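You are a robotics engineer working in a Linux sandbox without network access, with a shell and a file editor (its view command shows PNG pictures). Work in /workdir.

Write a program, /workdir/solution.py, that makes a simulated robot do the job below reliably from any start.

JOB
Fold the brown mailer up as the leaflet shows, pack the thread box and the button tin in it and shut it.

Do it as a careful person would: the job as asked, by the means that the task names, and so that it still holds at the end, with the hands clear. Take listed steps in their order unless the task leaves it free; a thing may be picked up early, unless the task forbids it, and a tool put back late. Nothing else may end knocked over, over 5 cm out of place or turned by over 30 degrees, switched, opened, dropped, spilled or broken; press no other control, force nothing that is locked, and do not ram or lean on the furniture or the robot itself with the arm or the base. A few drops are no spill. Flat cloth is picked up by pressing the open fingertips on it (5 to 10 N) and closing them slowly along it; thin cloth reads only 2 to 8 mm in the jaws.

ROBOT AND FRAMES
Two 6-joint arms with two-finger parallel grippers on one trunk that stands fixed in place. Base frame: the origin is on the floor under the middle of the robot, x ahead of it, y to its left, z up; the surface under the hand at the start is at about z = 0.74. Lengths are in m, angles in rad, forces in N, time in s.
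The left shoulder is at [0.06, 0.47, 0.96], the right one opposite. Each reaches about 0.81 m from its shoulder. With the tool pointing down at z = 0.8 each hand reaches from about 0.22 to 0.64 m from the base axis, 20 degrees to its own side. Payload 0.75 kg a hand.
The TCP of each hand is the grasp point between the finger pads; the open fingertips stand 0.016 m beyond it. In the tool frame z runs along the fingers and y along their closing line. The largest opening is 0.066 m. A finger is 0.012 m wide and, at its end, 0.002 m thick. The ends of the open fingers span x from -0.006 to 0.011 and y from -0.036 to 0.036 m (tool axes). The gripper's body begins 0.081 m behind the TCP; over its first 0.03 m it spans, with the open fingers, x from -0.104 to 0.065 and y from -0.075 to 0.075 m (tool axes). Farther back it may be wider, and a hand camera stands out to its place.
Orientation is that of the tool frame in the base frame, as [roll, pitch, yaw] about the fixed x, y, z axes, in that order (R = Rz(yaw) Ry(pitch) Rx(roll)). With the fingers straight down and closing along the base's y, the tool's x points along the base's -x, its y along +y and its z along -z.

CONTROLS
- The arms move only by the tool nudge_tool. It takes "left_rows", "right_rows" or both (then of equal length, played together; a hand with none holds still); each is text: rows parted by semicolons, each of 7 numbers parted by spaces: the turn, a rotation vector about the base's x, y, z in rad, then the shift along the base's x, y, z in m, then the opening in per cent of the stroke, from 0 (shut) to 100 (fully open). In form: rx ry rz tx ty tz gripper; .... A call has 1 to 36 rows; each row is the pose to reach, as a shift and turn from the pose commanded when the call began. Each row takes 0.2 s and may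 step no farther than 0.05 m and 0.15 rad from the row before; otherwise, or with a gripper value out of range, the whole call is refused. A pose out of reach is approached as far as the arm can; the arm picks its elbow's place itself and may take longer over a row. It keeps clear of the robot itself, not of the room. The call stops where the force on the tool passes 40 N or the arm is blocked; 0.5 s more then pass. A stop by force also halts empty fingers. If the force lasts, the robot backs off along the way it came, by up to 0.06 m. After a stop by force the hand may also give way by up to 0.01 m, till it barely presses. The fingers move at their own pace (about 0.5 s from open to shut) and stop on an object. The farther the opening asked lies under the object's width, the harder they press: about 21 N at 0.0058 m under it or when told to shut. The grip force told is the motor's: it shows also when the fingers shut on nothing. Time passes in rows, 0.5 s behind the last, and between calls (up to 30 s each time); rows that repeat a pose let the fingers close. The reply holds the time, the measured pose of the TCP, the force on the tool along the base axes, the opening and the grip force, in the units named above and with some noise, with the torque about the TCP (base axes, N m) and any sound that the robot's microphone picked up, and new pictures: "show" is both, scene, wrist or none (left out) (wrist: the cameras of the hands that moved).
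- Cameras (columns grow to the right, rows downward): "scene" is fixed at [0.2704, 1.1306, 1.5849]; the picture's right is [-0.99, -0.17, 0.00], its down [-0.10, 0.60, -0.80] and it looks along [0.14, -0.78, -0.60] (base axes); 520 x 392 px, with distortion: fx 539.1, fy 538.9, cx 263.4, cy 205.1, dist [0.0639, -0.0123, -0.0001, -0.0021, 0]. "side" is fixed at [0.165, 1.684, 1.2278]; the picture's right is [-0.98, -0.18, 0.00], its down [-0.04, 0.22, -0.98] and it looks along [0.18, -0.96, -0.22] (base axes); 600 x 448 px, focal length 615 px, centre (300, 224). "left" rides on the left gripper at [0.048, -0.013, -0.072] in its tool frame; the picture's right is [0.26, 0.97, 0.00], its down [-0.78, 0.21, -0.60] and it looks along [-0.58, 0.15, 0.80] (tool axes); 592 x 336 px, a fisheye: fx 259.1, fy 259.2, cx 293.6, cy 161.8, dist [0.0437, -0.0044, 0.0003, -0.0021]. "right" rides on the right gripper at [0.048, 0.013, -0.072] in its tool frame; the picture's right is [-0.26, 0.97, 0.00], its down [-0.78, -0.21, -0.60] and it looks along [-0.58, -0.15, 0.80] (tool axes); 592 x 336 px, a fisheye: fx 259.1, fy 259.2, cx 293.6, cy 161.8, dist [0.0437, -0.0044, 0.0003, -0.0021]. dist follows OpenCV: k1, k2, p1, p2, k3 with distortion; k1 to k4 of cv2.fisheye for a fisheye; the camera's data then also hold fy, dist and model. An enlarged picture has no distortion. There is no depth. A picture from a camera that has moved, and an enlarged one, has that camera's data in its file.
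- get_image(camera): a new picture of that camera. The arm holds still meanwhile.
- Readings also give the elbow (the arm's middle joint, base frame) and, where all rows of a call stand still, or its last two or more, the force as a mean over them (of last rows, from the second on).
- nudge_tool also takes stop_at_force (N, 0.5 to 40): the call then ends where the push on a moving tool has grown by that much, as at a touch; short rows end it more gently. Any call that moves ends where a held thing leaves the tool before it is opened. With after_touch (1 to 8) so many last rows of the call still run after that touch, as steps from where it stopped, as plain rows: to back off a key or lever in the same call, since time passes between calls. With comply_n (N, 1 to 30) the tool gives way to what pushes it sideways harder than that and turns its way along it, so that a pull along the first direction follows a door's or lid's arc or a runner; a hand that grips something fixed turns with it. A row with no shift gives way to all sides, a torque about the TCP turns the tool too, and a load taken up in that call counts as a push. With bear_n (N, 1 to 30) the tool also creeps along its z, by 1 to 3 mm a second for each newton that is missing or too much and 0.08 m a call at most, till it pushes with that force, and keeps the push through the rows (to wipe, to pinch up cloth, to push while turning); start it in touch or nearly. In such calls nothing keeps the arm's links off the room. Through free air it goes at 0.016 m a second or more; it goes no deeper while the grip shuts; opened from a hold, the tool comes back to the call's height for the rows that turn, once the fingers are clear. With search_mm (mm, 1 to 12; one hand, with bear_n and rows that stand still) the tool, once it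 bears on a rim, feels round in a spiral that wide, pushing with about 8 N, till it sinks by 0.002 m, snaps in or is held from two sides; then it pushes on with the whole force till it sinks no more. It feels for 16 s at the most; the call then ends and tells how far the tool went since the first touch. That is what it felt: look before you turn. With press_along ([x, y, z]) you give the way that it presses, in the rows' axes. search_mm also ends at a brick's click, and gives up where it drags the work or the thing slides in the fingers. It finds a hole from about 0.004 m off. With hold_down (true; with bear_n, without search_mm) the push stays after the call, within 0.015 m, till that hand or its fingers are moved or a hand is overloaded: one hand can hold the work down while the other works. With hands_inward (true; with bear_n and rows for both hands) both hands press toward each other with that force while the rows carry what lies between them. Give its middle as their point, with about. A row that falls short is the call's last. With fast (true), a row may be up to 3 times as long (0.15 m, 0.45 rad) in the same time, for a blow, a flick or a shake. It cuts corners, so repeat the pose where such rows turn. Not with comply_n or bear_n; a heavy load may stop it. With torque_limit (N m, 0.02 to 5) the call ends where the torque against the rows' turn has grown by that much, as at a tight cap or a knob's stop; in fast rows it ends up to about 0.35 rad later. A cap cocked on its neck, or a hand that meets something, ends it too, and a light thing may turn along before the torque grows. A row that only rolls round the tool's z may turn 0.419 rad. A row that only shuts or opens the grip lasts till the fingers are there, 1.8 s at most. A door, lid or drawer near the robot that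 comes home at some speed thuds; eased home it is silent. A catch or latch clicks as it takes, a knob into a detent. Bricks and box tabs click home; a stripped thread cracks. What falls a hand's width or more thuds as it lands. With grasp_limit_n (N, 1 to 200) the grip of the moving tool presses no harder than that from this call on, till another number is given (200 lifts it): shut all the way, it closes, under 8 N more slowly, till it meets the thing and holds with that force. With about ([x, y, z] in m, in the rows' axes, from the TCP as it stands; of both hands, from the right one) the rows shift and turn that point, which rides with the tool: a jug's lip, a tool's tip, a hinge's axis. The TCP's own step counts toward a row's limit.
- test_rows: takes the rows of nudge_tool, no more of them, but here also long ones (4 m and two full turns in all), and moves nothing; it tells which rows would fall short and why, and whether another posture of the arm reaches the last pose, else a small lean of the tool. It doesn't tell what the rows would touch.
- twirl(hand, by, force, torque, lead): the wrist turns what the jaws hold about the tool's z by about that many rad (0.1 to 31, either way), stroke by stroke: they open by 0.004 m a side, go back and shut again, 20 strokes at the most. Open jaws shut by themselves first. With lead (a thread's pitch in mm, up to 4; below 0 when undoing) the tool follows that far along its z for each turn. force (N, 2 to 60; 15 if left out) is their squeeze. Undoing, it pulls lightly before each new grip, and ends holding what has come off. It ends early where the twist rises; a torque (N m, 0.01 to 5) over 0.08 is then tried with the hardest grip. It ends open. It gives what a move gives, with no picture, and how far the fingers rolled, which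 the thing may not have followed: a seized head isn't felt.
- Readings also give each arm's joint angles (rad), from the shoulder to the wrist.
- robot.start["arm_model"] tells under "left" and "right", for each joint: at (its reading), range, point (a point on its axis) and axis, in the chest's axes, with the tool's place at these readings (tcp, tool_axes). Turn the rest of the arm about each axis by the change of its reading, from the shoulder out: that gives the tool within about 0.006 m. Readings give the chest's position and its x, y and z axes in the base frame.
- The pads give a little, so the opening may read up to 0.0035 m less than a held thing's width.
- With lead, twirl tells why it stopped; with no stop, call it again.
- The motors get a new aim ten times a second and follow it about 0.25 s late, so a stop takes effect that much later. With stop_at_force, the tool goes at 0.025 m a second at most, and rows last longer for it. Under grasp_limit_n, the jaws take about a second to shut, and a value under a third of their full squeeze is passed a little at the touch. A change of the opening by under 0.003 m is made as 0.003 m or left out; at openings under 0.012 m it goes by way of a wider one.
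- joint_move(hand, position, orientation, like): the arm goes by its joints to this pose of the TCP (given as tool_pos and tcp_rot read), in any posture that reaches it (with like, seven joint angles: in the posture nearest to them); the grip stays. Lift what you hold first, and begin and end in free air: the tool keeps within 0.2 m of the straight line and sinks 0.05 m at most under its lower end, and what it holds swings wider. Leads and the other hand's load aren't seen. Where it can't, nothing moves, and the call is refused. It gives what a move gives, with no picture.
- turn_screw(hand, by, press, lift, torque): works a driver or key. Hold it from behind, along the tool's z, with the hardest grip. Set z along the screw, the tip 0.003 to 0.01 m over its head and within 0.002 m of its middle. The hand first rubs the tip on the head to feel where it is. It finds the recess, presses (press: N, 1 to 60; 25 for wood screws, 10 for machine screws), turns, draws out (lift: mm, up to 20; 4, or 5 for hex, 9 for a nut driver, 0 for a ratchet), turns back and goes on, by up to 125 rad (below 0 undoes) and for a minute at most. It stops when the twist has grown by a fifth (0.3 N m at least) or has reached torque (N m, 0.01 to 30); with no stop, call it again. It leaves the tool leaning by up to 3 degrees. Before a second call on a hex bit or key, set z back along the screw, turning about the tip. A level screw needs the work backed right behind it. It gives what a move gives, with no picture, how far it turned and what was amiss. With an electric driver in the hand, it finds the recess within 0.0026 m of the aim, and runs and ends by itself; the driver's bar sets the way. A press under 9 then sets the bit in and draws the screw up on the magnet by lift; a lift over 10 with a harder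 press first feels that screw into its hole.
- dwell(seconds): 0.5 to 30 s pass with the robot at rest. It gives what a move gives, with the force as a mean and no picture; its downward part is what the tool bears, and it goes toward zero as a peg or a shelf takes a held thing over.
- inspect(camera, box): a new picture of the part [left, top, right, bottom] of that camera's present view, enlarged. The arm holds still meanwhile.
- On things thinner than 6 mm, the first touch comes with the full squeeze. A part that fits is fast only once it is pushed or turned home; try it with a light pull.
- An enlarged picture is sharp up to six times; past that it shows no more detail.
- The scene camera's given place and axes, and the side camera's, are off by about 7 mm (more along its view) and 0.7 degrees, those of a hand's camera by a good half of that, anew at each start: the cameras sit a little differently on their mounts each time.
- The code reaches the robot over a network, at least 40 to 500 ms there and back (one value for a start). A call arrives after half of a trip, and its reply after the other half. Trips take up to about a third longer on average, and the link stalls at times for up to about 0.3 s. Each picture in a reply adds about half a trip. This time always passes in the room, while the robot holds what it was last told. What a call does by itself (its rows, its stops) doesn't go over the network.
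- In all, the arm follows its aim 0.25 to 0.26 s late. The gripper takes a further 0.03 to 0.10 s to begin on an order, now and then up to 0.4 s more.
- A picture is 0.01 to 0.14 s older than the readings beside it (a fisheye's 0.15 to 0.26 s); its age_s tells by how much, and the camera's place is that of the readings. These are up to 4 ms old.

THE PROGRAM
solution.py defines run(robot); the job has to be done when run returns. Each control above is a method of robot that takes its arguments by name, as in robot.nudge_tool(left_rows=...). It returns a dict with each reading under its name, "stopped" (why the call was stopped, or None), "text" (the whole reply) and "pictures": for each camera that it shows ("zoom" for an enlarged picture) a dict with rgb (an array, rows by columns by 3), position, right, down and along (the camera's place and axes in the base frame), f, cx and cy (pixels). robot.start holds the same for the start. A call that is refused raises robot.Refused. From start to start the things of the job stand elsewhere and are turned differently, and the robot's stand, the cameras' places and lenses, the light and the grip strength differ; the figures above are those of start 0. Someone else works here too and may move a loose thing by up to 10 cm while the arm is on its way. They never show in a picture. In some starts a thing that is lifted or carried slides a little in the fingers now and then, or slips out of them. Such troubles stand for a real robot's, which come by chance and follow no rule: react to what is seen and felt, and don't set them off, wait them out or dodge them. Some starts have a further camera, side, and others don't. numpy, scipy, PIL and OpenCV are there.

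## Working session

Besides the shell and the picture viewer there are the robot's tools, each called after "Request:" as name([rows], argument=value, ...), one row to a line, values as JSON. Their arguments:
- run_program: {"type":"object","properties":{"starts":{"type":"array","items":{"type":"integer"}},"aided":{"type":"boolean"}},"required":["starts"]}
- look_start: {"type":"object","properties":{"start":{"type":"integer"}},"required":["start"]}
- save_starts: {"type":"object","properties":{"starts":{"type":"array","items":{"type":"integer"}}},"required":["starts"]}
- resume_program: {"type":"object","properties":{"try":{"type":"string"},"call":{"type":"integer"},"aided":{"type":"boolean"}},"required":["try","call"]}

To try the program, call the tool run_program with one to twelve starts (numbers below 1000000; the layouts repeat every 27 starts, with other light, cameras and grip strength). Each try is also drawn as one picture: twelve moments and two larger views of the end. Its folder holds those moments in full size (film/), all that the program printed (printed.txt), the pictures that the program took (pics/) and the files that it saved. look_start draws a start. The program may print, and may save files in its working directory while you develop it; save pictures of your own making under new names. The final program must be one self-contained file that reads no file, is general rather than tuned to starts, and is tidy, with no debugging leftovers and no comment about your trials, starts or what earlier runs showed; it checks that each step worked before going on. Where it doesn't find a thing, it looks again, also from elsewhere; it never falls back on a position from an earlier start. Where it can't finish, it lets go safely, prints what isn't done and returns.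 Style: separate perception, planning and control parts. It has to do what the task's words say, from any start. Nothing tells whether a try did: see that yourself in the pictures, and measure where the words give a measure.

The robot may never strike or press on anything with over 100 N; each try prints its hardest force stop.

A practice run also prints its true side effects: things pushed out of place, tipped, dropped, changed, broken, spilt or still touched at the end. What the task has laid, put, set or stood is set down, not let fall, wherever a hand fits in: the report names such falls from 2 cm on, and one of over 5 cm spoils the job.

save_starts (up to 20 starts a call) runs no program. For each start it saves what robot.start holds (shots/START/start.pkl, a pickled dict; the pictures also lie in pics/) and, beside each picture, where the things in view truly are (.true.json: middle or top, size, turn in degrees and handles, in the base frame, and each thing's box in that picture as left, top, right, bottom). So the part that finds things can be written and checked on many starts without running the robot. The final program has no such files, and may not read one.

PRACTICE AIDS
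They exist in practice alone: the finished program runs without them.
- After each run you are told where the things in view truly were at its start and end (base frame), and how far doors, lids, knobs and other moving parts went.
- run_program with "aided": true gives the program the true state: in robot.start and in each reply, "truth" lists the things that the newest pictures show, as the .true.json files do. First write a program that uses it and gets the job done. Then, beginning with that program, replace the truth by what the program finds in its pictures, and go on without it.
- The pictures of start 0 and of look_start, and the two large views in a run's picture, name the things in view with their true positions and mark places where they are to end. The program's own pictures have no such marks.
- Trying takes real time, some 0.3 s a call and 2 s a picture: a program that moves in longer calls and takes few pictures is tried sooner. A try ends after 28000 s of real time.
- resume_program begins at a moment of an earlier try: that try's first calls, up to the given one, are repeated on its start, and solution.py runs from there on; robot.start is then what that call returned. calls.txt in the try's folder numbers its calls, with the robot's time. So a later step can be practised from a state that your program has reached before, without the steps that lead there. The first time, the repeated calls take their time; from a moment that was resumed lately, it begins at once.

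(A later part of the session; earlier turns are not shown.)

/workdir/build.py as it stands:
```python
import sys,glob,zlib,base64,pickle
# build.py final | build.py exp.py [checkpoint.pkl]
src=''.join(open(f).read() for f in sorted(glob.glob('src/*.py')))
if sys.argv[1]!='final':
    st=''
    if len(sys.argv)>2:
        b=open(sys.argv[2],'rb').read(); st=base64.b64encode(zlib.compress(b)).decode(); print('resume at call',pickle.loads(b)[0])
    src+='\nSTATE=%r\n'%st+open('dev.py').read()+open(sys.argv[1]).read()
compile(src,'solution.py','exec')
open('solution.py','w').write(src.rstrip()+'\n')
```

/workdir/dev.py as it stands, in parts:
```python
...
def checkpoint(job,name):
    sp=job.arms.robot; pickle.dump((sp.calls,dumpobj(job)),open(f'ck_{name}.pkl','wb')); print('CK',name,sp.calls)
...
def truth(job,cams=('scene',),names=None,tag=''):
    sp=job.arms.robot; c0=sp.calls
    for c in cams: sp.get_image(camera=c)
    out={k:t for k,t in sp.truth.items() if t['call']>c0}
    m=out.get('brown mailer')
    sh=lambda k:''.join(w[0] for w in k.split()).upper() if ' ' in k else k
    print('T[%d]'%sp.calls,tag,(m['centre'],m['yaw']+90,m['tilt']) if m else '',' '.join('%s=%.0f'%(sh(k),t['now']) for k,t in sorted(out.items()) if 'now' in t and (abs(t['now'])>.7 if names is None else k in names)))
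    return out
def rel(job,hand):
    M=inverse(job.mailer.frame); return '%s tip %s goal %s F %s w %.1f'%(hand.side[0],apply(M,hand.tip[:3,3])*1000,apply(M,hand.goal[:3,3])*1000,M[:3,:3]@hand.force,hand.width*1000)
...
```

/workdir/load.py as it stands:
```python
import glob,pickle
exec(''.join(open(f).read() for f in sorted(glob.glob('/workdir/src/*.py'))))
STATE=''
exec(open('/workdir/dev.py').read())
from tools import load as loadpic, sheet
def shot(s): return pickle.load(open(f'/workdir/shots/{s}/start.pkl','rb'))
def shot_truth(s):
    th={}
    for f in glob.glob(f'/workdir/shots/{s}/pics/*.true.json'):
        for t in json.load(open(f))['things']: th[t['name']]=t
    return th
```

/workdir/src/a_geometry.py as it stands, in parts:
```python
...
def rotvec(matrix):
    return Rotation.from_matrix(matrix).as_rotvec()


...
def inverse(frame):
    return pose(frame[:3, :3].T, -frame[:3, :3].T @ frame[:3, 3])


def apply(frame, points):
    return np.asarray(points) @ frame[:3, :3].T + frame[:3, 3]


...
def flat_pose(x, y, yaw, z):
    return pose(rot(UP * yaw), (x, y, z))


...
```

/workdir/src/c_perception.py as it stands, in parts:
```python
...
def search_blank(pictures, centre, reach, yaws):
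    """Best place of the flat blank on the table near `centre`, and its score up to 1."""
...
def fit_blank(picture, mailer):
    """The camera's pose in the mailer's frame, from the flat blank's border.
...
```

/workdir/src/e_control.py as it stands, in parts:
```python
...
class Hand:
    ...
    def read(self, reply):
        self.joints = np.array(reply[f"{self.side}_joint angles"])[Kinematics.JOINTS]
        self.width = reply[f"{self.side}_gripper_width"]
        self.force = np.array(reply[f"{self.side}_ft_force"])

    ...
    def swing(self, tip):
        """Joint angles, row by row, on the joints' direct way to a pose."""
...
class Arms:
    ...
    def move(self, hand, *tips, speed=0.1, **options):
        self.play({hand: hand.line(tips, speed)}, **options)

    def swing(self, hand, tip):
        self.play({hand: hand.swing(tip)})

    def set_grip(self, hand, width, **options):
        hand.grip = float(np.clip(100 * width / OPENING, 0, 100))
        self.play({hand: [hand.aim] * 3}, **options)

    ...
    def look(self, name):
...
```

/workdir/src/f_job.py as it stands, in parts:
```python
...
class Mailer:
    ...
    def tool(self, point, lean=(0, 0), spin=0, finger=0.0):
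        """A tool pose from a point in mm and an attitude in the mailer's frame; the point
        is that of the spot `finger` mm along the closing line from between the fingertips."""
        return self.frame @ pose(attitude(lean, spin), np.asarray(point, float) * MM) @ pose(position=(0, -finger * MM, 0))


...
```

```bash
cd /workdir
python3 - <<'E'
s=open('src/f_job.py').read()
s=s.rstrip()+'''

    def locate_blank(self, hand, reach=0.05):
        frame, picture = self.mailer.frame, self.arms.look(hand.side)
        near, _ = search_blank([picture], frame[:2, 3], reach, rotvec(frame[:3, :3])[2] + np.radians(np.arange(-12, 13, 3)))
        seen = picture.frame @ inverse(fit_blank(picture, near)[0])
        self.mailer.frame = flat_pose(*seen[:2, 3], rotvec(seen[:3, :3])[2], frame[2, 3])

    def slide_blank(self, target):
        arms, hand, mailer = self.arms, self.arms.left, self.mailer
        spot = (20, 20)
        arms.swing(hand, mailer.tool((*spot, 70)))
        arms.move(hand, mailer.tool((*spot, 12)), mailer.tool((*spot, -5)), speed=0.04)
        mailer.frame = target
        arms.move(hand, mailer.tool((*spot, -5)), speed=0.03)
        arms.move(hand, mailer.tool((*spot, 15)), speed=0.04)
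        arms.move(hand, mailer.tool((*spot, 120)))
        self.locate_blank(hand)


'''
open('src/f_job.py','w').write(s)
E
cat > exp.py <<'E'
def arc(a,r,u0=-51.5,v=40): return (u0-r*np.cos(np.radians(a)),v,r*np.sin(np.radians(a)))
def experiment(job):
    A=job.arms; L,R=A.left,A.right; M=job.mailer
    job.slide_blank(flat_pose(.365,.10,0,M.frame[2,3])); print(M.frame[:3,3]*1000,np.degrees(rotvec(M.frame[:3,:3]))); truth(job,('side',))
    A.swing(L,M.tool((-80,60,120),(0,0),-90))
    checkpoint(job,'slid')
    A.set_grip(R,.04)
    A.swing(R,M.tool((0,-120,60),(0,-30),90)); A.move(R,M.tool((0,-120,15),(0,-30),90),M.tool((-3,-123,-3),(0,-30),90),speed=.03); print(rel(job,R))
    T=lambda p:M.tool(p,(-7,0),-90,-33.3)
    fp=lambda:print('  F',apply(inverse(M.frame)@L.tip,[0,-.0333,0])*1000,inverse(M.frame)[:3,:3]@L.force)
    A.move(L,T((-118,40,10)),speed=.05); fp()
    A.move(L,T((-118,40,-5)),speed=.02); fp()
    truth(job,('side',))
    checkpoint(job,'held')
    A.move(L,T((-104,40,-3)),speed=.02); fp(); truth(job,('side','left'))
    for a in (5,10,20,30):
        A.move(L,T(arc(a,52.5)),speed=.02); fp(); truth(job,('side',))
    A.look('left')
    A.move(L,T((-122,40,30)),speed=.05); fp(); truth(job,('side',))
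    A.robot.dwell(seconds=5); truth(job,('side',))
E
python3 build.py exp.py runs/007_start20/ck_survey.pkl
```

```text
resume at call 29
```

Request:
resume_program(try="007_start20", call=29, aided=true)

```text
start 20: the program ran to its end; ended at 120 s after 30 calls; force stops 0; side effects: parcel right side is still touched; picture: runs/011_start20/film.png
truly, at the start (base frame, m): brown mailer middle [0.335, 0.095, 0.741], turned -80.0 degrees; thread box middle [0.421, -0.202, 0.753], turned 24.0 degrees; brown mailer inside top [0.339, 0.095, 0.743], turned -80.0 degrees; button tin middle [0.461, -0.277, 0.752], turned 38.0 degrees; brown mailer back wall middle [0.415, 0.109, 0.741], turned to -0.0 degrees (shut 90.0, open 0.0); brown mailer front wall middle [0.256, 0.08, 0.741], turned to -0.0 degrees (shut 90.0, open 0.0); brown mailer left outer wall middle [0.314, 0.211, 0.741], turned to -0.0 degrees (shut 90.0, open 0.0); brown mailer right outer wall middle [0.356, -0.022, 0.741], turned to -0.0 degrees (shut 90.0, open 0.0); brown mailer left back ear middle [0.394, 0.214, 0.741], turned to 0.0 degrees (shut 90.0, open 0.0); brown mailer left front ear middle [0.238, 0.186, 0.741], turned to -0.0 degrees (shut 90.0, open 0.0); brown mailer right back ear middle [0.432, 0.003, 0.741], turned to 0.0 degrees (shut 90.0, open 0.0); brown mailer right front ear middle [0.276, -0.025, 0.741], turned to -0.0 degrees (shut 90.0, open 0.0); brown mailer left wall top middle [0.308, 0.243, 0.741], turned to -0.0 degrees (shut 90.0, open 0.0); brown mailer right wall top middle [0.362, -0.054, 0.741], turned to -0.0 degrees (shut 90.0, open 0.0); brown mailer lid middle [0.493, 0.123, 0.741], turned to -0.0 degrees (shut 90.0, open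 0.0); brown mailer left inner wall middle [0.303, 0.275, 0.741], turned to -0.0 degrees (shut 90.0, open 0.0)
truly, at the end (base frame, m): brown mailer middle [0.365, 0.097, 0.742], turned -87.0 degrees; thread box middle [0.421, -0.202, 0.753], turned 24.0 degrees; brown mailer inside top [0.369, 0.097, 0.743], turned -87.0 degrees; button tin middle [0.461, -0.277, 0.752], turned 38.0 degrees; brown mailer right outer wall middle [0.372, -0.021, 0.741], turned to -0.0 degrees (shut 90.0, open 0.0); brown mailer right wall top middle [0.374, -0.053, 0.741], turned to 0.2 degrees (shut 90.0, open 0.0); brown mailer right inner wall middle [0.376, -0.085, 0.742], turned to -0.0 degrees (shut 90.0, open 0.0); brown mailer front wall middle [0.285, 0.092, 0.742], turned to 0.1 degrees (shut 90.0, open 0.0); brown mailer right front ear middle [0.292, -0.015, 0.742], turned to 0.0 degrees (shut 90.0, open 0.0); brown mailer right back ear middle [0.451, -0.005, 0.742], turned to 0.0 degrees (shut 90.0, open 0.0); brown mailer left front ear middle [0.279, 0.2, 0.742], turned to 0.0 degrees (shut 90.0, open 0.0); brown mailer left outer wall middle [0.358, 0.215, 0.742], turned to -0.0 degrees (shut 90.0, open 0.0); brown mailer back wall middle [0.446, 0.102, 0.742], turned to -0.0 degrees (shut 90.0, open 0.0); brown mailer left wall top middle [0.356, 0.248, 0.742], turned to 0.0 degrees (shut 90.0, open 0.0); brown mailer right lid wing middle [0.531, 0.008, 0.742], turned to 0.0 degrees (shut 90.0, open 0.0); brown mailer left inner wall middle [0.354, 0.28, 0.742], turned to 0.0 degrees (shut 90.0, open 0.0)
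truly, parts that move: brown mailer back wall turns from 90 (shut) to 0 (open) degrees: -0 at the start, -0 to -0 on the way, -0 at the end; brown mailer front wall turns from 90 (shut) to 0 (open) degrees: -0 at the start, -0 to 0.1 on the way, 0.1 at the end; brown mailer left outer wall turns from 90 (shut) to 0 (open) degrees: -0 at the start, -0 to -0 on the way, -0 at the end; brown mailer right outer wall turns from 90 (shut) to 0 (open) degrees: -0 at the start, -0 to -0 on the way, -0 at the end; brown mailer left back ear turns from 90 (shut) to 0 (open) degrees: 0 at the start, 0 to 0 on the way, 0 at the end; brown mailer left front ear turns from 90 (shut) to 0 (open) degrees: -0 at the start, -0 to -0 on the way, 0 at the end; brown mailer right back ear turns from 90 (shut) to 0 (open) degrees: 0 at the start, 0 to 0 on the way, 0 at the end; brown mailer right front ear turns from 90 (shut) to 0 (open) degrees: -0 at the start, -0 to -0 on the way, 0 at the end
[362.4  93.  740. ] [0.  0.  4.1]
T[36]  ([0.362, 0.095, 0.742], 4.0, 0) 
CK slid 37
r tip [  -2.5 -120.     4.6] goal [  -3.1 -123.    -3. ] F [-1.  -2.9 15. ] w 40.0
  F [-120.1   44.     7.3] [-0.9  2.9  4. ]
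  F [-119.8   43.3   -1.8] [-3.1  7.  20.7]
T[43]  ([0.363, 0.097, 0.742], 4.0, 0) 
CK held 43
  F [-119.4   43.    -1.5] [-13.7  19.5  20. ]
T[46]  ([0.363, 0.097, 0.742], 4.0, 0) 
  F [-104.4   38.3    4.6] [-0.8 -0.5 -6.6]
T[48]  ([0.365, 0.097, 0.741], 3.0, 0) 
  F [-103.7   38.3    9.4] [-0.1 -0.1 -6.4]
T[50]  ([0.365, 0.097, 0.742], 3.0, 0) 
  F [-100.8   38.9   19.1] [-0.1 -2.3 -6.5]
T[52]  ([0.365, 0.097, 0.742], 3.0, 0) 
  F [-97.8  40.4  25.5] [-0.7 -0.2 -5.9]
T[54]  ([0.365, 0.097, 0.742], 3.0, 0) 
  F [-122.4   40.    29.1] [ 2.7 -8.6 -5.6]
T[57]  ([0.365, 0.097, 0.742], 3.0, 0) 
T[59]  ([0.365, 0.097, 0.742], 3.0, 0)
```

```bash
cd /workdir && ls && wc -l src/* dev.py build.py load.py && cat src/a_geometry.py src/b_models.py
```

```text
an1.py
an2.py
an3.py
blank.py
build.py
cal1.pkl
dev.py
exp.py
fing.py
geo.py
kin.py
lib0.py
load.py
pics
runs
shots
solution.py
src
start0
t.py
tools.py
trk.py
v
   79 src/a_geometry.py
  167 src/b_models.py
  193 src/c_perception.py
   28 src/d_planning.py
  148 src/e_control.py
   72 src/f_job.py
   55 dev.py
   10 build.py
   11 load.py
  763 total
"""Fold a roll-end mailer, pack the thread box and the button tin in it and shut it."""
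import cv2
import numpy as np
from scipy.ndimage import map_coordinates
from scipy.optimize import least_squares
from scipy.spatial.transform import Rotation

# ---------------------------------------------------------------- geometry

MM = 0.001
TABLE_Z = 0.74
SIDES = {"left": 1, "right": -1}
UP = np.array([0.0, 0.0, 1.0])


class Failure(Exception):
    """A step of the job could not be done."""


def unit(v):
    v = np.asarray(v, float)
    return v / np.linalg.norm(v, axis=-1, keepdims=True)


def rot(vector):
    """Rotation matrix of a rotation vector."""
    x, y, z = vector
    angle = np.sqrt(x * x + y * y + z * z)
    if angle < 1e-12:
        return np.eye(3)
    k = np.array([[0, -z, y], [z, 0, -x], [-y, x, 0]]) / angle
    return np.eye(3) + np.sin(angle) * k + (1 - np.cos(angle)) * (k @ k)


def rotvec(matrix):
    return Rotation.from_matrix(matrix).as_rotvec()


def pose(rotation=np.eye(3), position=(0, 0, 0)):
    out = np.eye(4)
    out[:3, :3], out[:3, 3] = rotation, position
    return out


def twist(x):
    """Pose from a rotation vector followed by a shift."""
    return pose(rot(x[:3]), x[3:6])


def inverse(frame):
    return pose(frame[:3, :3].T, -frame[:3, :3].T @ frame[:3, 3])


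def apply(frame, points):
    return np.asarray(points) @ frame[:3, :3].T + frame[:3, 3]


def turn_about(point, vector):
    rotation = rot(vector)
    return pose(rotation, point - rotation @ point)


def shifted(frame, shift):
    return pose(frame[:3, :3], frame[:3, 3] + shift)


def between(a, b, part):
    turn = rotvec(b[:3, :3] @ a[:3, :3].T)
    return pose(rot(turn * part) @ a[:3, :3], a[:3, 3] + (b[:3, 3] - a[:3, 3]) * part)


def flat_pose(x, y, yaw, z):
    return pose(rot(UP * yaw), (x, y, z))


def wrap(angle):
    return (angle + np.pi) % (2 * np.pi) - np.pi


# ---------------------------------------------------------------- models

CARD = 3 * MM
OPENING = 0.066
TIP = np.array([2.5, 0, 17]) * MM  # middle between the fingertips, in the tool frame


class Panel:
    """A stiff panel of the blank. The mailer's frame has its origin in the middle of the
    floor panel, x toward the lid and y to the left; a positive angle folds a panel up."""

    def __init__(self, parent, pivot, outward, outline, creases):
        self.parent = parent
        self.pivot = np.append(pivot, 0) * MM
        self.outward = np.append(outward, 0).astype(float)
        self.axis = np.cross(self.outward, UP)
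        self.outline = np.c_[outline, np.zeros(len(outline))] * MM
        self.creases = creases  # indices of the outline's sides that are no cut edges


def mailer_panels():
    def both(half):
        return half + [(x, -y) for x, y in half[::-1]]

    def across(half):
        return half + [(-x, y) for x, y in half[::-1]]

    panels = {
        "floor": Panel(None, (0, 0), (0, 0), both([(-51.5, 88.2), (51.5, 88.2)]), {0, 1, 2, 3}),
        "front": Panel("floor", (-51.5, 0), (-1, 0),
                       both([(-101, 3), (-104, 8), (-110.5, 10), (-110.5, 85.5), (-51.5, 85.5)]), {3, 4, 5}),
        "back": Panel("floor", (51.5, 0), (1, 0), both([(51.5, 85.5), (110.4, 85.5)]), {0, 1, 2, 3}),
        "lid": Panel("back", (110.4, 0), (1, 0), both([(110.4, 77.5), (210.2, 77.5)]), {0, 1, 2, 3}),
        "tuck": Panel("lid", (210.2, 0), (1, 0),
                      both([(210.2, 72.7), (241, 72.6), (249.5, 70.9), (256.4, 66), (261.2, 59), (262.9, 51)]), {11}),
    }
    ear = [(55, 84.8), (55, 128.5), (58.5, 132), (93, 132), (107, 108), (108.5, 84.8)]
    wing = [(113.5, 76.8), (113.8, 83), (119.6, 97.3), (135, 112.8), (155, 126.6), (186, 126.6), (203.7, 76.8)]
    for side, s in SIDES.items():
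        def add(name, parent, y, outline, creases):
            panels[f"{side} {name}"] = Panel(parent, (0, s * y), (0, s), [(a, s * b) for a, b in outline], creases)

        add("outer", "floor", 88.2, across([(53, 88.2), (53, 147.2)]), {1, 3})
        add("top", f"{side} outer", 147.2, across([(49, 147.2), (49, 154.2)]), {1, 3})
        add("inner", f"{side} top", 154.2, across([(49, 154.2), (46, 211.3), (10, 211.3), (10, 214.3)]), {2, 3, 4, 7})
        add("front ear", "front", 84.8, [(-a, b) for a, b in ear], {5})
        add("back ear", "back", 84.8, ear, {5})
        add("wing", "lid", 76.8, wing, {6})
    return panels


PANELS = mailer_panels()


def panel_frames(angles):
    """Where each panel's part of the flat blank has gone, for crease angles in degrees."""
    frames = {}
    for name, panel in PANELS.items():
        if panel.parent is None:
            frames[name] = np.eye(4)
        else:
            turn = turn_about(panel.pivot, panel.axis * np.radians(angles.get(name, 0.0)))
            frames[name] = frames[panel.parent] @ turn
    return frames


def cut_edge_samples(spacing=4 * MM):
    """Points along the cut edges of the flat blank, their outward normals and their panels."""
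    points, normals, names = [], [], []
    for name, panel in PANELS.items():
        ring = panel.outline
        sense = np.sign(np.cross(ring, np.roll(ring, -1, 0))[:, 2].sum())
        for i, (a, b) in enumerate(zip(ring, np.roll(ring, -1, 0))):
            count = int(np.linalg.norm(b - a) / spacing)
            if i in panel.creases or count < 2:
                continue
            points += [a + (b - a) * (k + 0.5) / count for k in range(count)]
            normals += [sense * np.cross(unit(b - a), UP)] * count
            names += [name] * count
    return np.array(points), np.array(normals), np.array(names)


def inside_outline(outline, points):
    x, y = points[..., 0, None], points[..., 1, None]
    (x0, y0), (x1, y1) = outline[:, :2].T, np.roll(outline, -1, 0)[:, :2].T
    crosses = ((y0 > y) != (y1 > y)) & (x < x0 + (y - y0) * (x1 - x0) / (y1 - y0 + 1e-15))
    return crosses.sum(-1) % 2 == 1


def blank_border():
    """Samples of the flat blank's outer border, on its upper face."""
    points, normals, _ = cut_edge_samples()
    free = ~np.any([inside_outline(p.outline, points + 5 * MM * normals) for p in PANELS.values()], axis=0)
    return points[free] + UP * CARD / 2, normals[free]


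def finger_border():
    """Points and tangents of the open fingers' ends, as the hand's own camera sees them."""
    near, far, outer = np.array([[7.5, 33.3, 17.2], [-2.4, 33.3, 17.2], [7.5, 35.5, 17.2]]) * MM
    up_outer, up_far = np.array([0.208, 0.41, -1]), np.array([-0.348, 0.093, -1])
    rise, part = np.arange(3, 36, 2)[:, None] * MM, np.linspace(0.2, 0.8, 6)[:, None]
    points = np.vstack([outer + rise * up_outer, near + part * (far - near), far + rise * up_far])
    tangents = unit(np.vstack([0 * rise - up_outer, 0 * part + far - near, 0 * rise + up_far]))
    mirror = np.array([1, -1, 1])
    return np.vstack([points, points * mirror]), np.vstack([tangents, -tangents * mirror])


class Kinematics:
    """One arm's six joints. Poses are those of the TCP as the motors read it."""

    JOINTS = [0, 1, 3, 4, 5, 6]

    def __init__(self, start, side):
        model = start["arm_model"][side]
        axes, origin = np.array(start["chest axes"]), np.array(start["chest position"])
        self.home = np.array(model["at"])[self.JOINTS]
        self.limits = np.array(model["range"])[self.JOINTS]
        self.points = np.array(model["point"])[self.JOINTS] @ axes + origin
        self.axes = unit(np.array(model["axis"])[self.JOINTS] @ axes)
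        rotation = Rotation.from_matrix((np.array(model["tool_axes"]) @ axes).T).as_matrix()
        self.tool = pose(rotation, np.array(model["tcp"]) @ axes + origin)
        self.upright, self.points, self.axes = self.chain(np.zeros(6))
        self.tool, self.home = self.upright, np.zeros(6)
        self.shoulder, elbow, wrist = self.points[[1, 2, 4]]
        self.upper, self.fore = np.linalg.norm(elbow - self.shoulder), np.linalg.norm(wrist - elbow)
        self.crook = np.arctan2(*(elbow - self.shoulder)[[0, 2]])
        self.wrist = apply(inverse(self.upright), wrist)

    def chain(self, joints):
        frame, points, axes = np.eye(4), [], []
        for point, axis, angle in zip(self.points, self.axes, joints - self.home):
            points.append(apply(frame, point))
            axes.append(frame[:3, :3] @ axis)
            frame = frame @ turn_about(point, axis * angle)
        return frame @ self.tool, np.array(points), np.array(axes)

    def forward(self, joints):
        return self.chain(joints)[0]

    def jacobian(self, joints):
        tool, points, axes = self.chain(joints)
        return np.vstack([np.cross(axes, tool[:3, 3] - points).T, axes.T])

    def solve(self, tool):
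        """Joint angles for a pose, elbow up and wrist bent down; None if it is too far."""
        reach = apply(tool, self.wrist) - self.shoulder
        span = np.linalg.norm(reach)
        if not 0.1 < span < self.upper + self.fore - 2 * MM:
            return None
        azimuth, dip = np.arctan2(reach[1], reach[0]), np.arccos(reach[2] / span)
        upper = dip - np.arccos((self.upper ** 2 + span ** 2 - self.fore ** 2) / (2 * self.upper * span))
        fore = dip + np.arccos((self.fore ** 2 + span ** 2 - self.upper ** 2) / (2 * self.fore * span))
        rest = (rot(UP * azimuth) @ rot([0, fore, 0])).T @ tool[:3, :3] @ self.upright[:3, :3].T
        roll, bend = np.arctan2(rest[1, 2], rest[0, 2]), np.arccos(np.clip(rest[2, 2], -1, 1))
        spin = np.arctan2(rest[2, 1], -rest[2, 0])
        sense = np.sign(self.axes[:, 2])
        return np.array([sense[0] * azimuth, upper - self.crook, fore - upper + self.crook,
                         sense[3] * roll, bend, sense[5] * spin])

    def margin(self, joints):
        """How far a posture is from the joints' ends and from a straight wrist or elbow."""
        if joints is None:
            return -1.0
        ends = min((joints - self.limits[:, 0]).min(), (self.limits[:, 1] - joints).min())
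        return min(ends, joints[4] - 0.08, joints[2] - self.crook - 0.15)
```

```bash
cd /workdir && cat src/c_perception.py src/d_planning.py
```

```text
# ---------------------------------------------------------------- perception

class Picture:
    """A camera picture with its lens; `frame` is the best known pose of the camera."""

    def __init__(self, data, frame=None):
        self.rgb = cv2.GaussianBlur(np.asarray(data["rgb"], np.float32), (0, 0), 0.6)
        self.told = pose(np.array([data["right"], data["down"], data["along"]], float).T, data["position"])
        self.told[:3, :3] = Rotation.from_matrix(self.told[:3, :3]).as_matrix()
        self.frame = self.told if frame is None else frame
        self.focal = np.array([data["f"], data.get("fy", data["f"])])
        self.centre = np.array([data["cx"], data["cy"]])
        self.model, self.dist = data.get("model"), data.get("dist")
        self.bright = self.rgb.max(2)
        self.warmth = self.rgb[..., 0] - self.rgb[..., 2]

    def lens(self, points):
        """Pixels of points given in the camera's axes."""
        d = self.dist
        if self.model == "fisheye":
            radius = np.maximum(np.linalg.norm(points[..., :2], axis=-1), 1e-9)
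            angle = np.minimum(np.arctan2(radius, points[..., 2]), 1.5)
            a2 = angle ** 2
            xy = points[..., :2] * (angle * (1 + a2 * (d[0] + a2 * (d[1] + a2 * (d[2] + a2 * d[3])))) / radius)[..., None]
        else:
            xy = np.clip(points[..., :2] / np.maximum(points[..., 2:], 1e-3), -1.5, 1.5)
            if d is not None:
                x, y, r2 = xy[..., 0], xy[..., 1], (xy ** 2).sum(-1)
                k = 1 + r2 * (d[0] + r2 * (d[1] + r2 * d[4]))
                xy = np.stack([x * k + 2 * d[2] * x * y + d[3] * (r2 + 2 * x * x),
                               y * k + d[2] * (r2 + 2 * y * y) + 2 * d[3] * x * y], -1)
        return xy * self.focal + self.centre

    def project(self, points):
        return self.lens(apply(inverse(self.frame), points))

    def shows(self, pixels, border=3):
        height, width = self.bright.shape
        within = (pixels > border).all(-1) & (pixels < np.array([width, height]) - 1 - border).all(-1)
        if self.model == "fisheye":
            within &= np.linalg.norm(pixels - self.centre, axis=-1) < 0.485 * width
        return within


def sample(image, pixels):
    return map_coordinates(image, [pixels[..., 1], pixels[..., 0]], order=1, mode="nearest")


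def image_normals(picture, view, points, tangents):
    """Pixels of points on an edge, seen through `view`, and the edge's normals there."""
    pixels = picture.lens(apply(view, points))
    along = unit(picture.lens(apply(view, points + 0.5 * MM * tangents)) - pixels)
    return pixels, np.stack([-along[:, 1], along[:, 0]], 1)


def peak_of(scores, steps):
    """Place and height of each row's highest score."""
    rows, k = np.arange(len(scores)), scores.argmax(1).clip(1, scores.shape[1] - 2)
    before, top, after = scores[rows, k - 1], scores[rows, k], scores[rows, k + 1]
    part = np.clip(0.5 * (before - after) / np.minimum(before - 2 * top + after, -1e-6), -1, 1)
    return steps[k] + part * (steps[1] - steps[0]), top * (before > 0) * (after > 0)


MOUNT_SPREAD = np.array([0.005] * 3 + [0.004] * 3)


def find_mount(picture, mount):
    """The hand camera's place on the tool, from the open fingers in its picture.
    Returns the place and a square root of its information, or None."""
    points, tangents = finger_border()
    view = inverse(mount)
    pixels, normals = image_normals(picture, view, points, tangents)
    dark = np.minimum(picture.bright, 140)
    shifts = np.stack(np.meshgrid(*[np.arange(-36.0, 37)] * 2), -1).reshape(-1, 1, 2)
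    target = pixels.copy()
    for finger in np.split(np.arange(len(points)), 2):
        at, out = pixels[finger] + shifts, 3 * normals[finger]
        target[finger] += shifts[(sample(dark, at + out) - sample(dark, at - out)).sum(1).argmax()]

    def seen(x):
        return picture.lens(apply(inverse(mount @ twist(x)), points))

    fit = least_squares(lambda x: np.r_[(seen(x) - target).ravel() / 4, x / MOUNT_SPREAD],
                        np.zeros(6), x_scale=MOUNT_SPREAD)
    for reach in (6, 3, 2):
        pixels, normals = image_normals(picture, inverse(mount @ twist(fit.x)), points, tangents)
        steps = np.arange(-reach, reach + 0.1, 0.25)
        line = pixels[:, None] + steps[:, None] * normals[:, None]
        offset, height = peak_of(sample(picture.bright, line + normals[:, None])
                                 - sample(picture.bright, line - normals[:, None]), steps)
        good, target = height > 25, pixels + offset[:, None] * normals
        fit = least_squares(lambda x: np.r_[((seen(x) - target) * normals).sum(1)[good] / 1.2, x / MOUNT_SPREAD],
                            fit.x, x_scale=MOUNT_SPREAD, loss="soft_l1")
    if good.sum() < 55 or np.median(np.abs(fit.fun[:-6])) > 0.6:
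        return None
    return mount @ twist(fit.x), np.linalg.cholesky(fit.jac.T @ fit.jac).T


BORDER, BORDER_NORMALS = blank_border()


def card_evidence(picture, points):
    """Near 1 where the picture shows card, near -1 where it shows the table, else 0."""
    pixels = picture.project(points)
    rgb = np.stack([sample(picture.rgb[..., k], pixels) for k in range(3)], -1)
    bright = rgb.max(-1) + 1
    evidence = np.clip(((rgb[..., 0] - rgb[..., 2]) / bright - 0.08) / 0.15, -1, 1)
    return evidence * (bright > 70) * picture.shows(pixels)


def search_blank(pictures, centre, reach, yaws):
    """Best place of the flat blank on the table near `centre`, and its score up to 1."""
    cell, half = 3 * MM, 0.29
    steps = np.arange(-reach - half, reach + half, cell)
    grid = np.stack([*np.meshgrid(centre[0] + steps, centre[1] + steps, indexing="ij"),
                     np.full((len(steps),) * 2, TABLE_Z + CARD)], -1)
    evidence = np.mean([card_evidence(p, grid) for p in pictures], axis=0).astype(np.float32)
    size, best = int(2 * half / cell), (-1.0, None)
    for yaw in yaws:
        pattern = np.zeros((size, size), np.float32)
        for depth in (-14, -7, 7, 14):
            spots = (BORDER - depth * MM * BORDER_NORMALS) @ rot(UP * yaw).T
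            np.add.at(pattern, tuple(np.round((spots[:, :2] + half) / cell).astype(int).T), np.sign(depth))
        scores = cv2.matchTemplate(evidence, pattern, cv2.TM_CCORR) / (4 * len(BORDER))
        i, j = np.unravel_index(scores.argmax(), scores.shape)
        if scores[i, j] > best[0]:
            best = scores[i, j], flat_pose(*grid[i, j, :2] + half, yaw, TABLE_Z + CARD / 2)
    return best[1], best[0]


def fit_blank(picture, mailer):
    """The camera's pose in the mailer's frame, from the flat blank's border.
    Returns the pose and its covariance (as a twist in the camera's axes), or None."""
    camera = inverse(mailer) @ picture.frame
    tangents = np.cross(BORDER_NORMALS, UP)
    for reach in (14, 9, 5, 3, 2):
        pixels, normals = image_normals(picture, inverse(camera), BORDER, tangents)
        outward = picture.lens(apply(inverse(camera), BORDER + MM * BORDER_NORMALS)) - pixels
        normals *= np.sign((outward * normals).sum(1))[:, None]
        steps = np.arange(-reach, reach + 0.1, 0.5)
        line, n = pixels[:, None] + steps[:, None] * normals[:, None], normals[:, None]
        card_to_table = ((sample(picture.warmth, line - 3 * n) > 25) & (sample(picture.warmth, line + 3 * n) < 12)
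                         & (sample(picture.bright, line + 3 * n) > 70))
        offset, height = peak_of((sample(picture.warmth, line - n) - sample(picture.warmth, line + n)) * card_to_table, steps)
        good = (height > 15) & picture.shows(pixels)
        if good.sum() < 50:
            return None
        target = pixels + offset[:, None] * normals

        def misses(x):
            seen = picture.lens(apply(inverse(camera @ twist(x)), BORDER[good]))
            return ((seen - target[good]) * normals[good]).sum(1)

        fit = least_squares(misses, np.zeros(6), loss="cauchy", f_scale=max(0.5, reach / 6), x_scale=[0.1] * 3 + [0.02] * 3)
        camera = camera @ twist(fit.x)
    if np.median(np.abs(fit.fun)) > 0.6:
        return None
    return camera, np.linalg.inv(fit.jac.T @ fit.jac + 1e-3 * np.eye(6))


def calibrate(hands, views, mailers):
    """Fit the arms' joint offsets, the cameras' mounts and the places of the blank to the
    views, each a tuple (side, joints, index of the blank's place, camera pose, covariance).
    Updates the hands and returns the places and each view's miss."""
    slack = np.diag(np.square([0.003] * 3 + [0.0008] * 3))
    weights = [np.linalg.cholesky(np.linalg.inv(view[4] + slack)).T for view in views]
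    sides = list(hands)

    def unpack(x):
        arms = {side: x[12 * i:12 * i + 12] for i, side in enumerate(sides)}
        places = [shifted(m @ twist([0, 0, p[2], p[0], p[1], 0]), UP * (TABLE_Z + CARD / 2 + x[24] - m[2, 3]))
                  for m, p in zip(mailers, x[25:].reshape(-1, 3))]
        return arms, places

    def misses(x):
        arms, places = unpack(x)
        out = []
        for (side, joints, place, camera, _), weight in zip(views, weights):
            hand, arm = hands[side], arms[side]
            model = hand.kinematics.forward(joints + arm[:6]) @ hand.seen_mount @ twist(arm[6:])
            miss = inverse(places[place] @ camera) @ model
            out.append(weight @ np.r_[rotvec(miss[:3, :3]), miss[:3, 3]])
        for side, arm in arms.items():
            out += [arm[:6] / [0.012, 0.012, 0.012, 0.04, 0.04, 0.04], hands[side].mount_weight @ arm[6:]]
        return np.concatenate(out + [x[24:25] / 0.003, x[25:] / 0.2])

    fit = least_squares(misses, np.zeros(25 + 3 * len(mailers)), loss="soft_l1", f_scale=2.0, x_scale=0.01)
    arms, places = unpack(fit.x)
    for side, arm in arms.items():
        hands[side].offsets, hands[side].mount = arm[:6], hands[side].seen_mount @ twist(arm[6:])
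    return places, np.linalg.norm(fit.fun[:6 * len(views)].reshape(-1, 6), axis=1)


# ---------------------------------------------------------------- planning

DOWN = np.diag([-1.0, 1.0, -1.0])


def attitude(lean=(0, 0), spin=0):
    """Tool rotation, in degrees: fingers down with the camera toward -x, spun about the
    vertical, then leaned so that the wrist goes toward the vector `lean`."""
    return rot(np.cross(UP, np.radians([*lean, 0]))) @ rot(UP * np.radians(spin)) @ DOWN


def survey_poses(hand, mailer):
    """Poses that show the blank to a hand's camera from differing postures."""
    spot = apply(mailer, [0.03, 0.03 * SIDES[hand.side], 0])
    way = spot - hand.kinematics.shoulder
    facing = rot(UP * np.arctan2(way[1], way[0]))
    poses = []
    for back, aside, spin, distance in [(10, 0, 0, 0.14), (35, -20, 60, 0.12), (0, 15, 100, 0.11),
                                        (35, 0, 0, 0.09), (30, 25, -50, 0.12), (5, -20, -100, 0.11)]:
        for more in range(0, 60, 5):
            rotation = facing @ attitude((-back - more, aside), spin)
            tip = pose(rotation, spot - rotation[:, 2] * (distance + more * MM))
            if hand.margin(tip) > 0.1 and tip[2, 3] > TABLE_Z + 0.06:
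                poses.append(tip)
                break
    return poses
```

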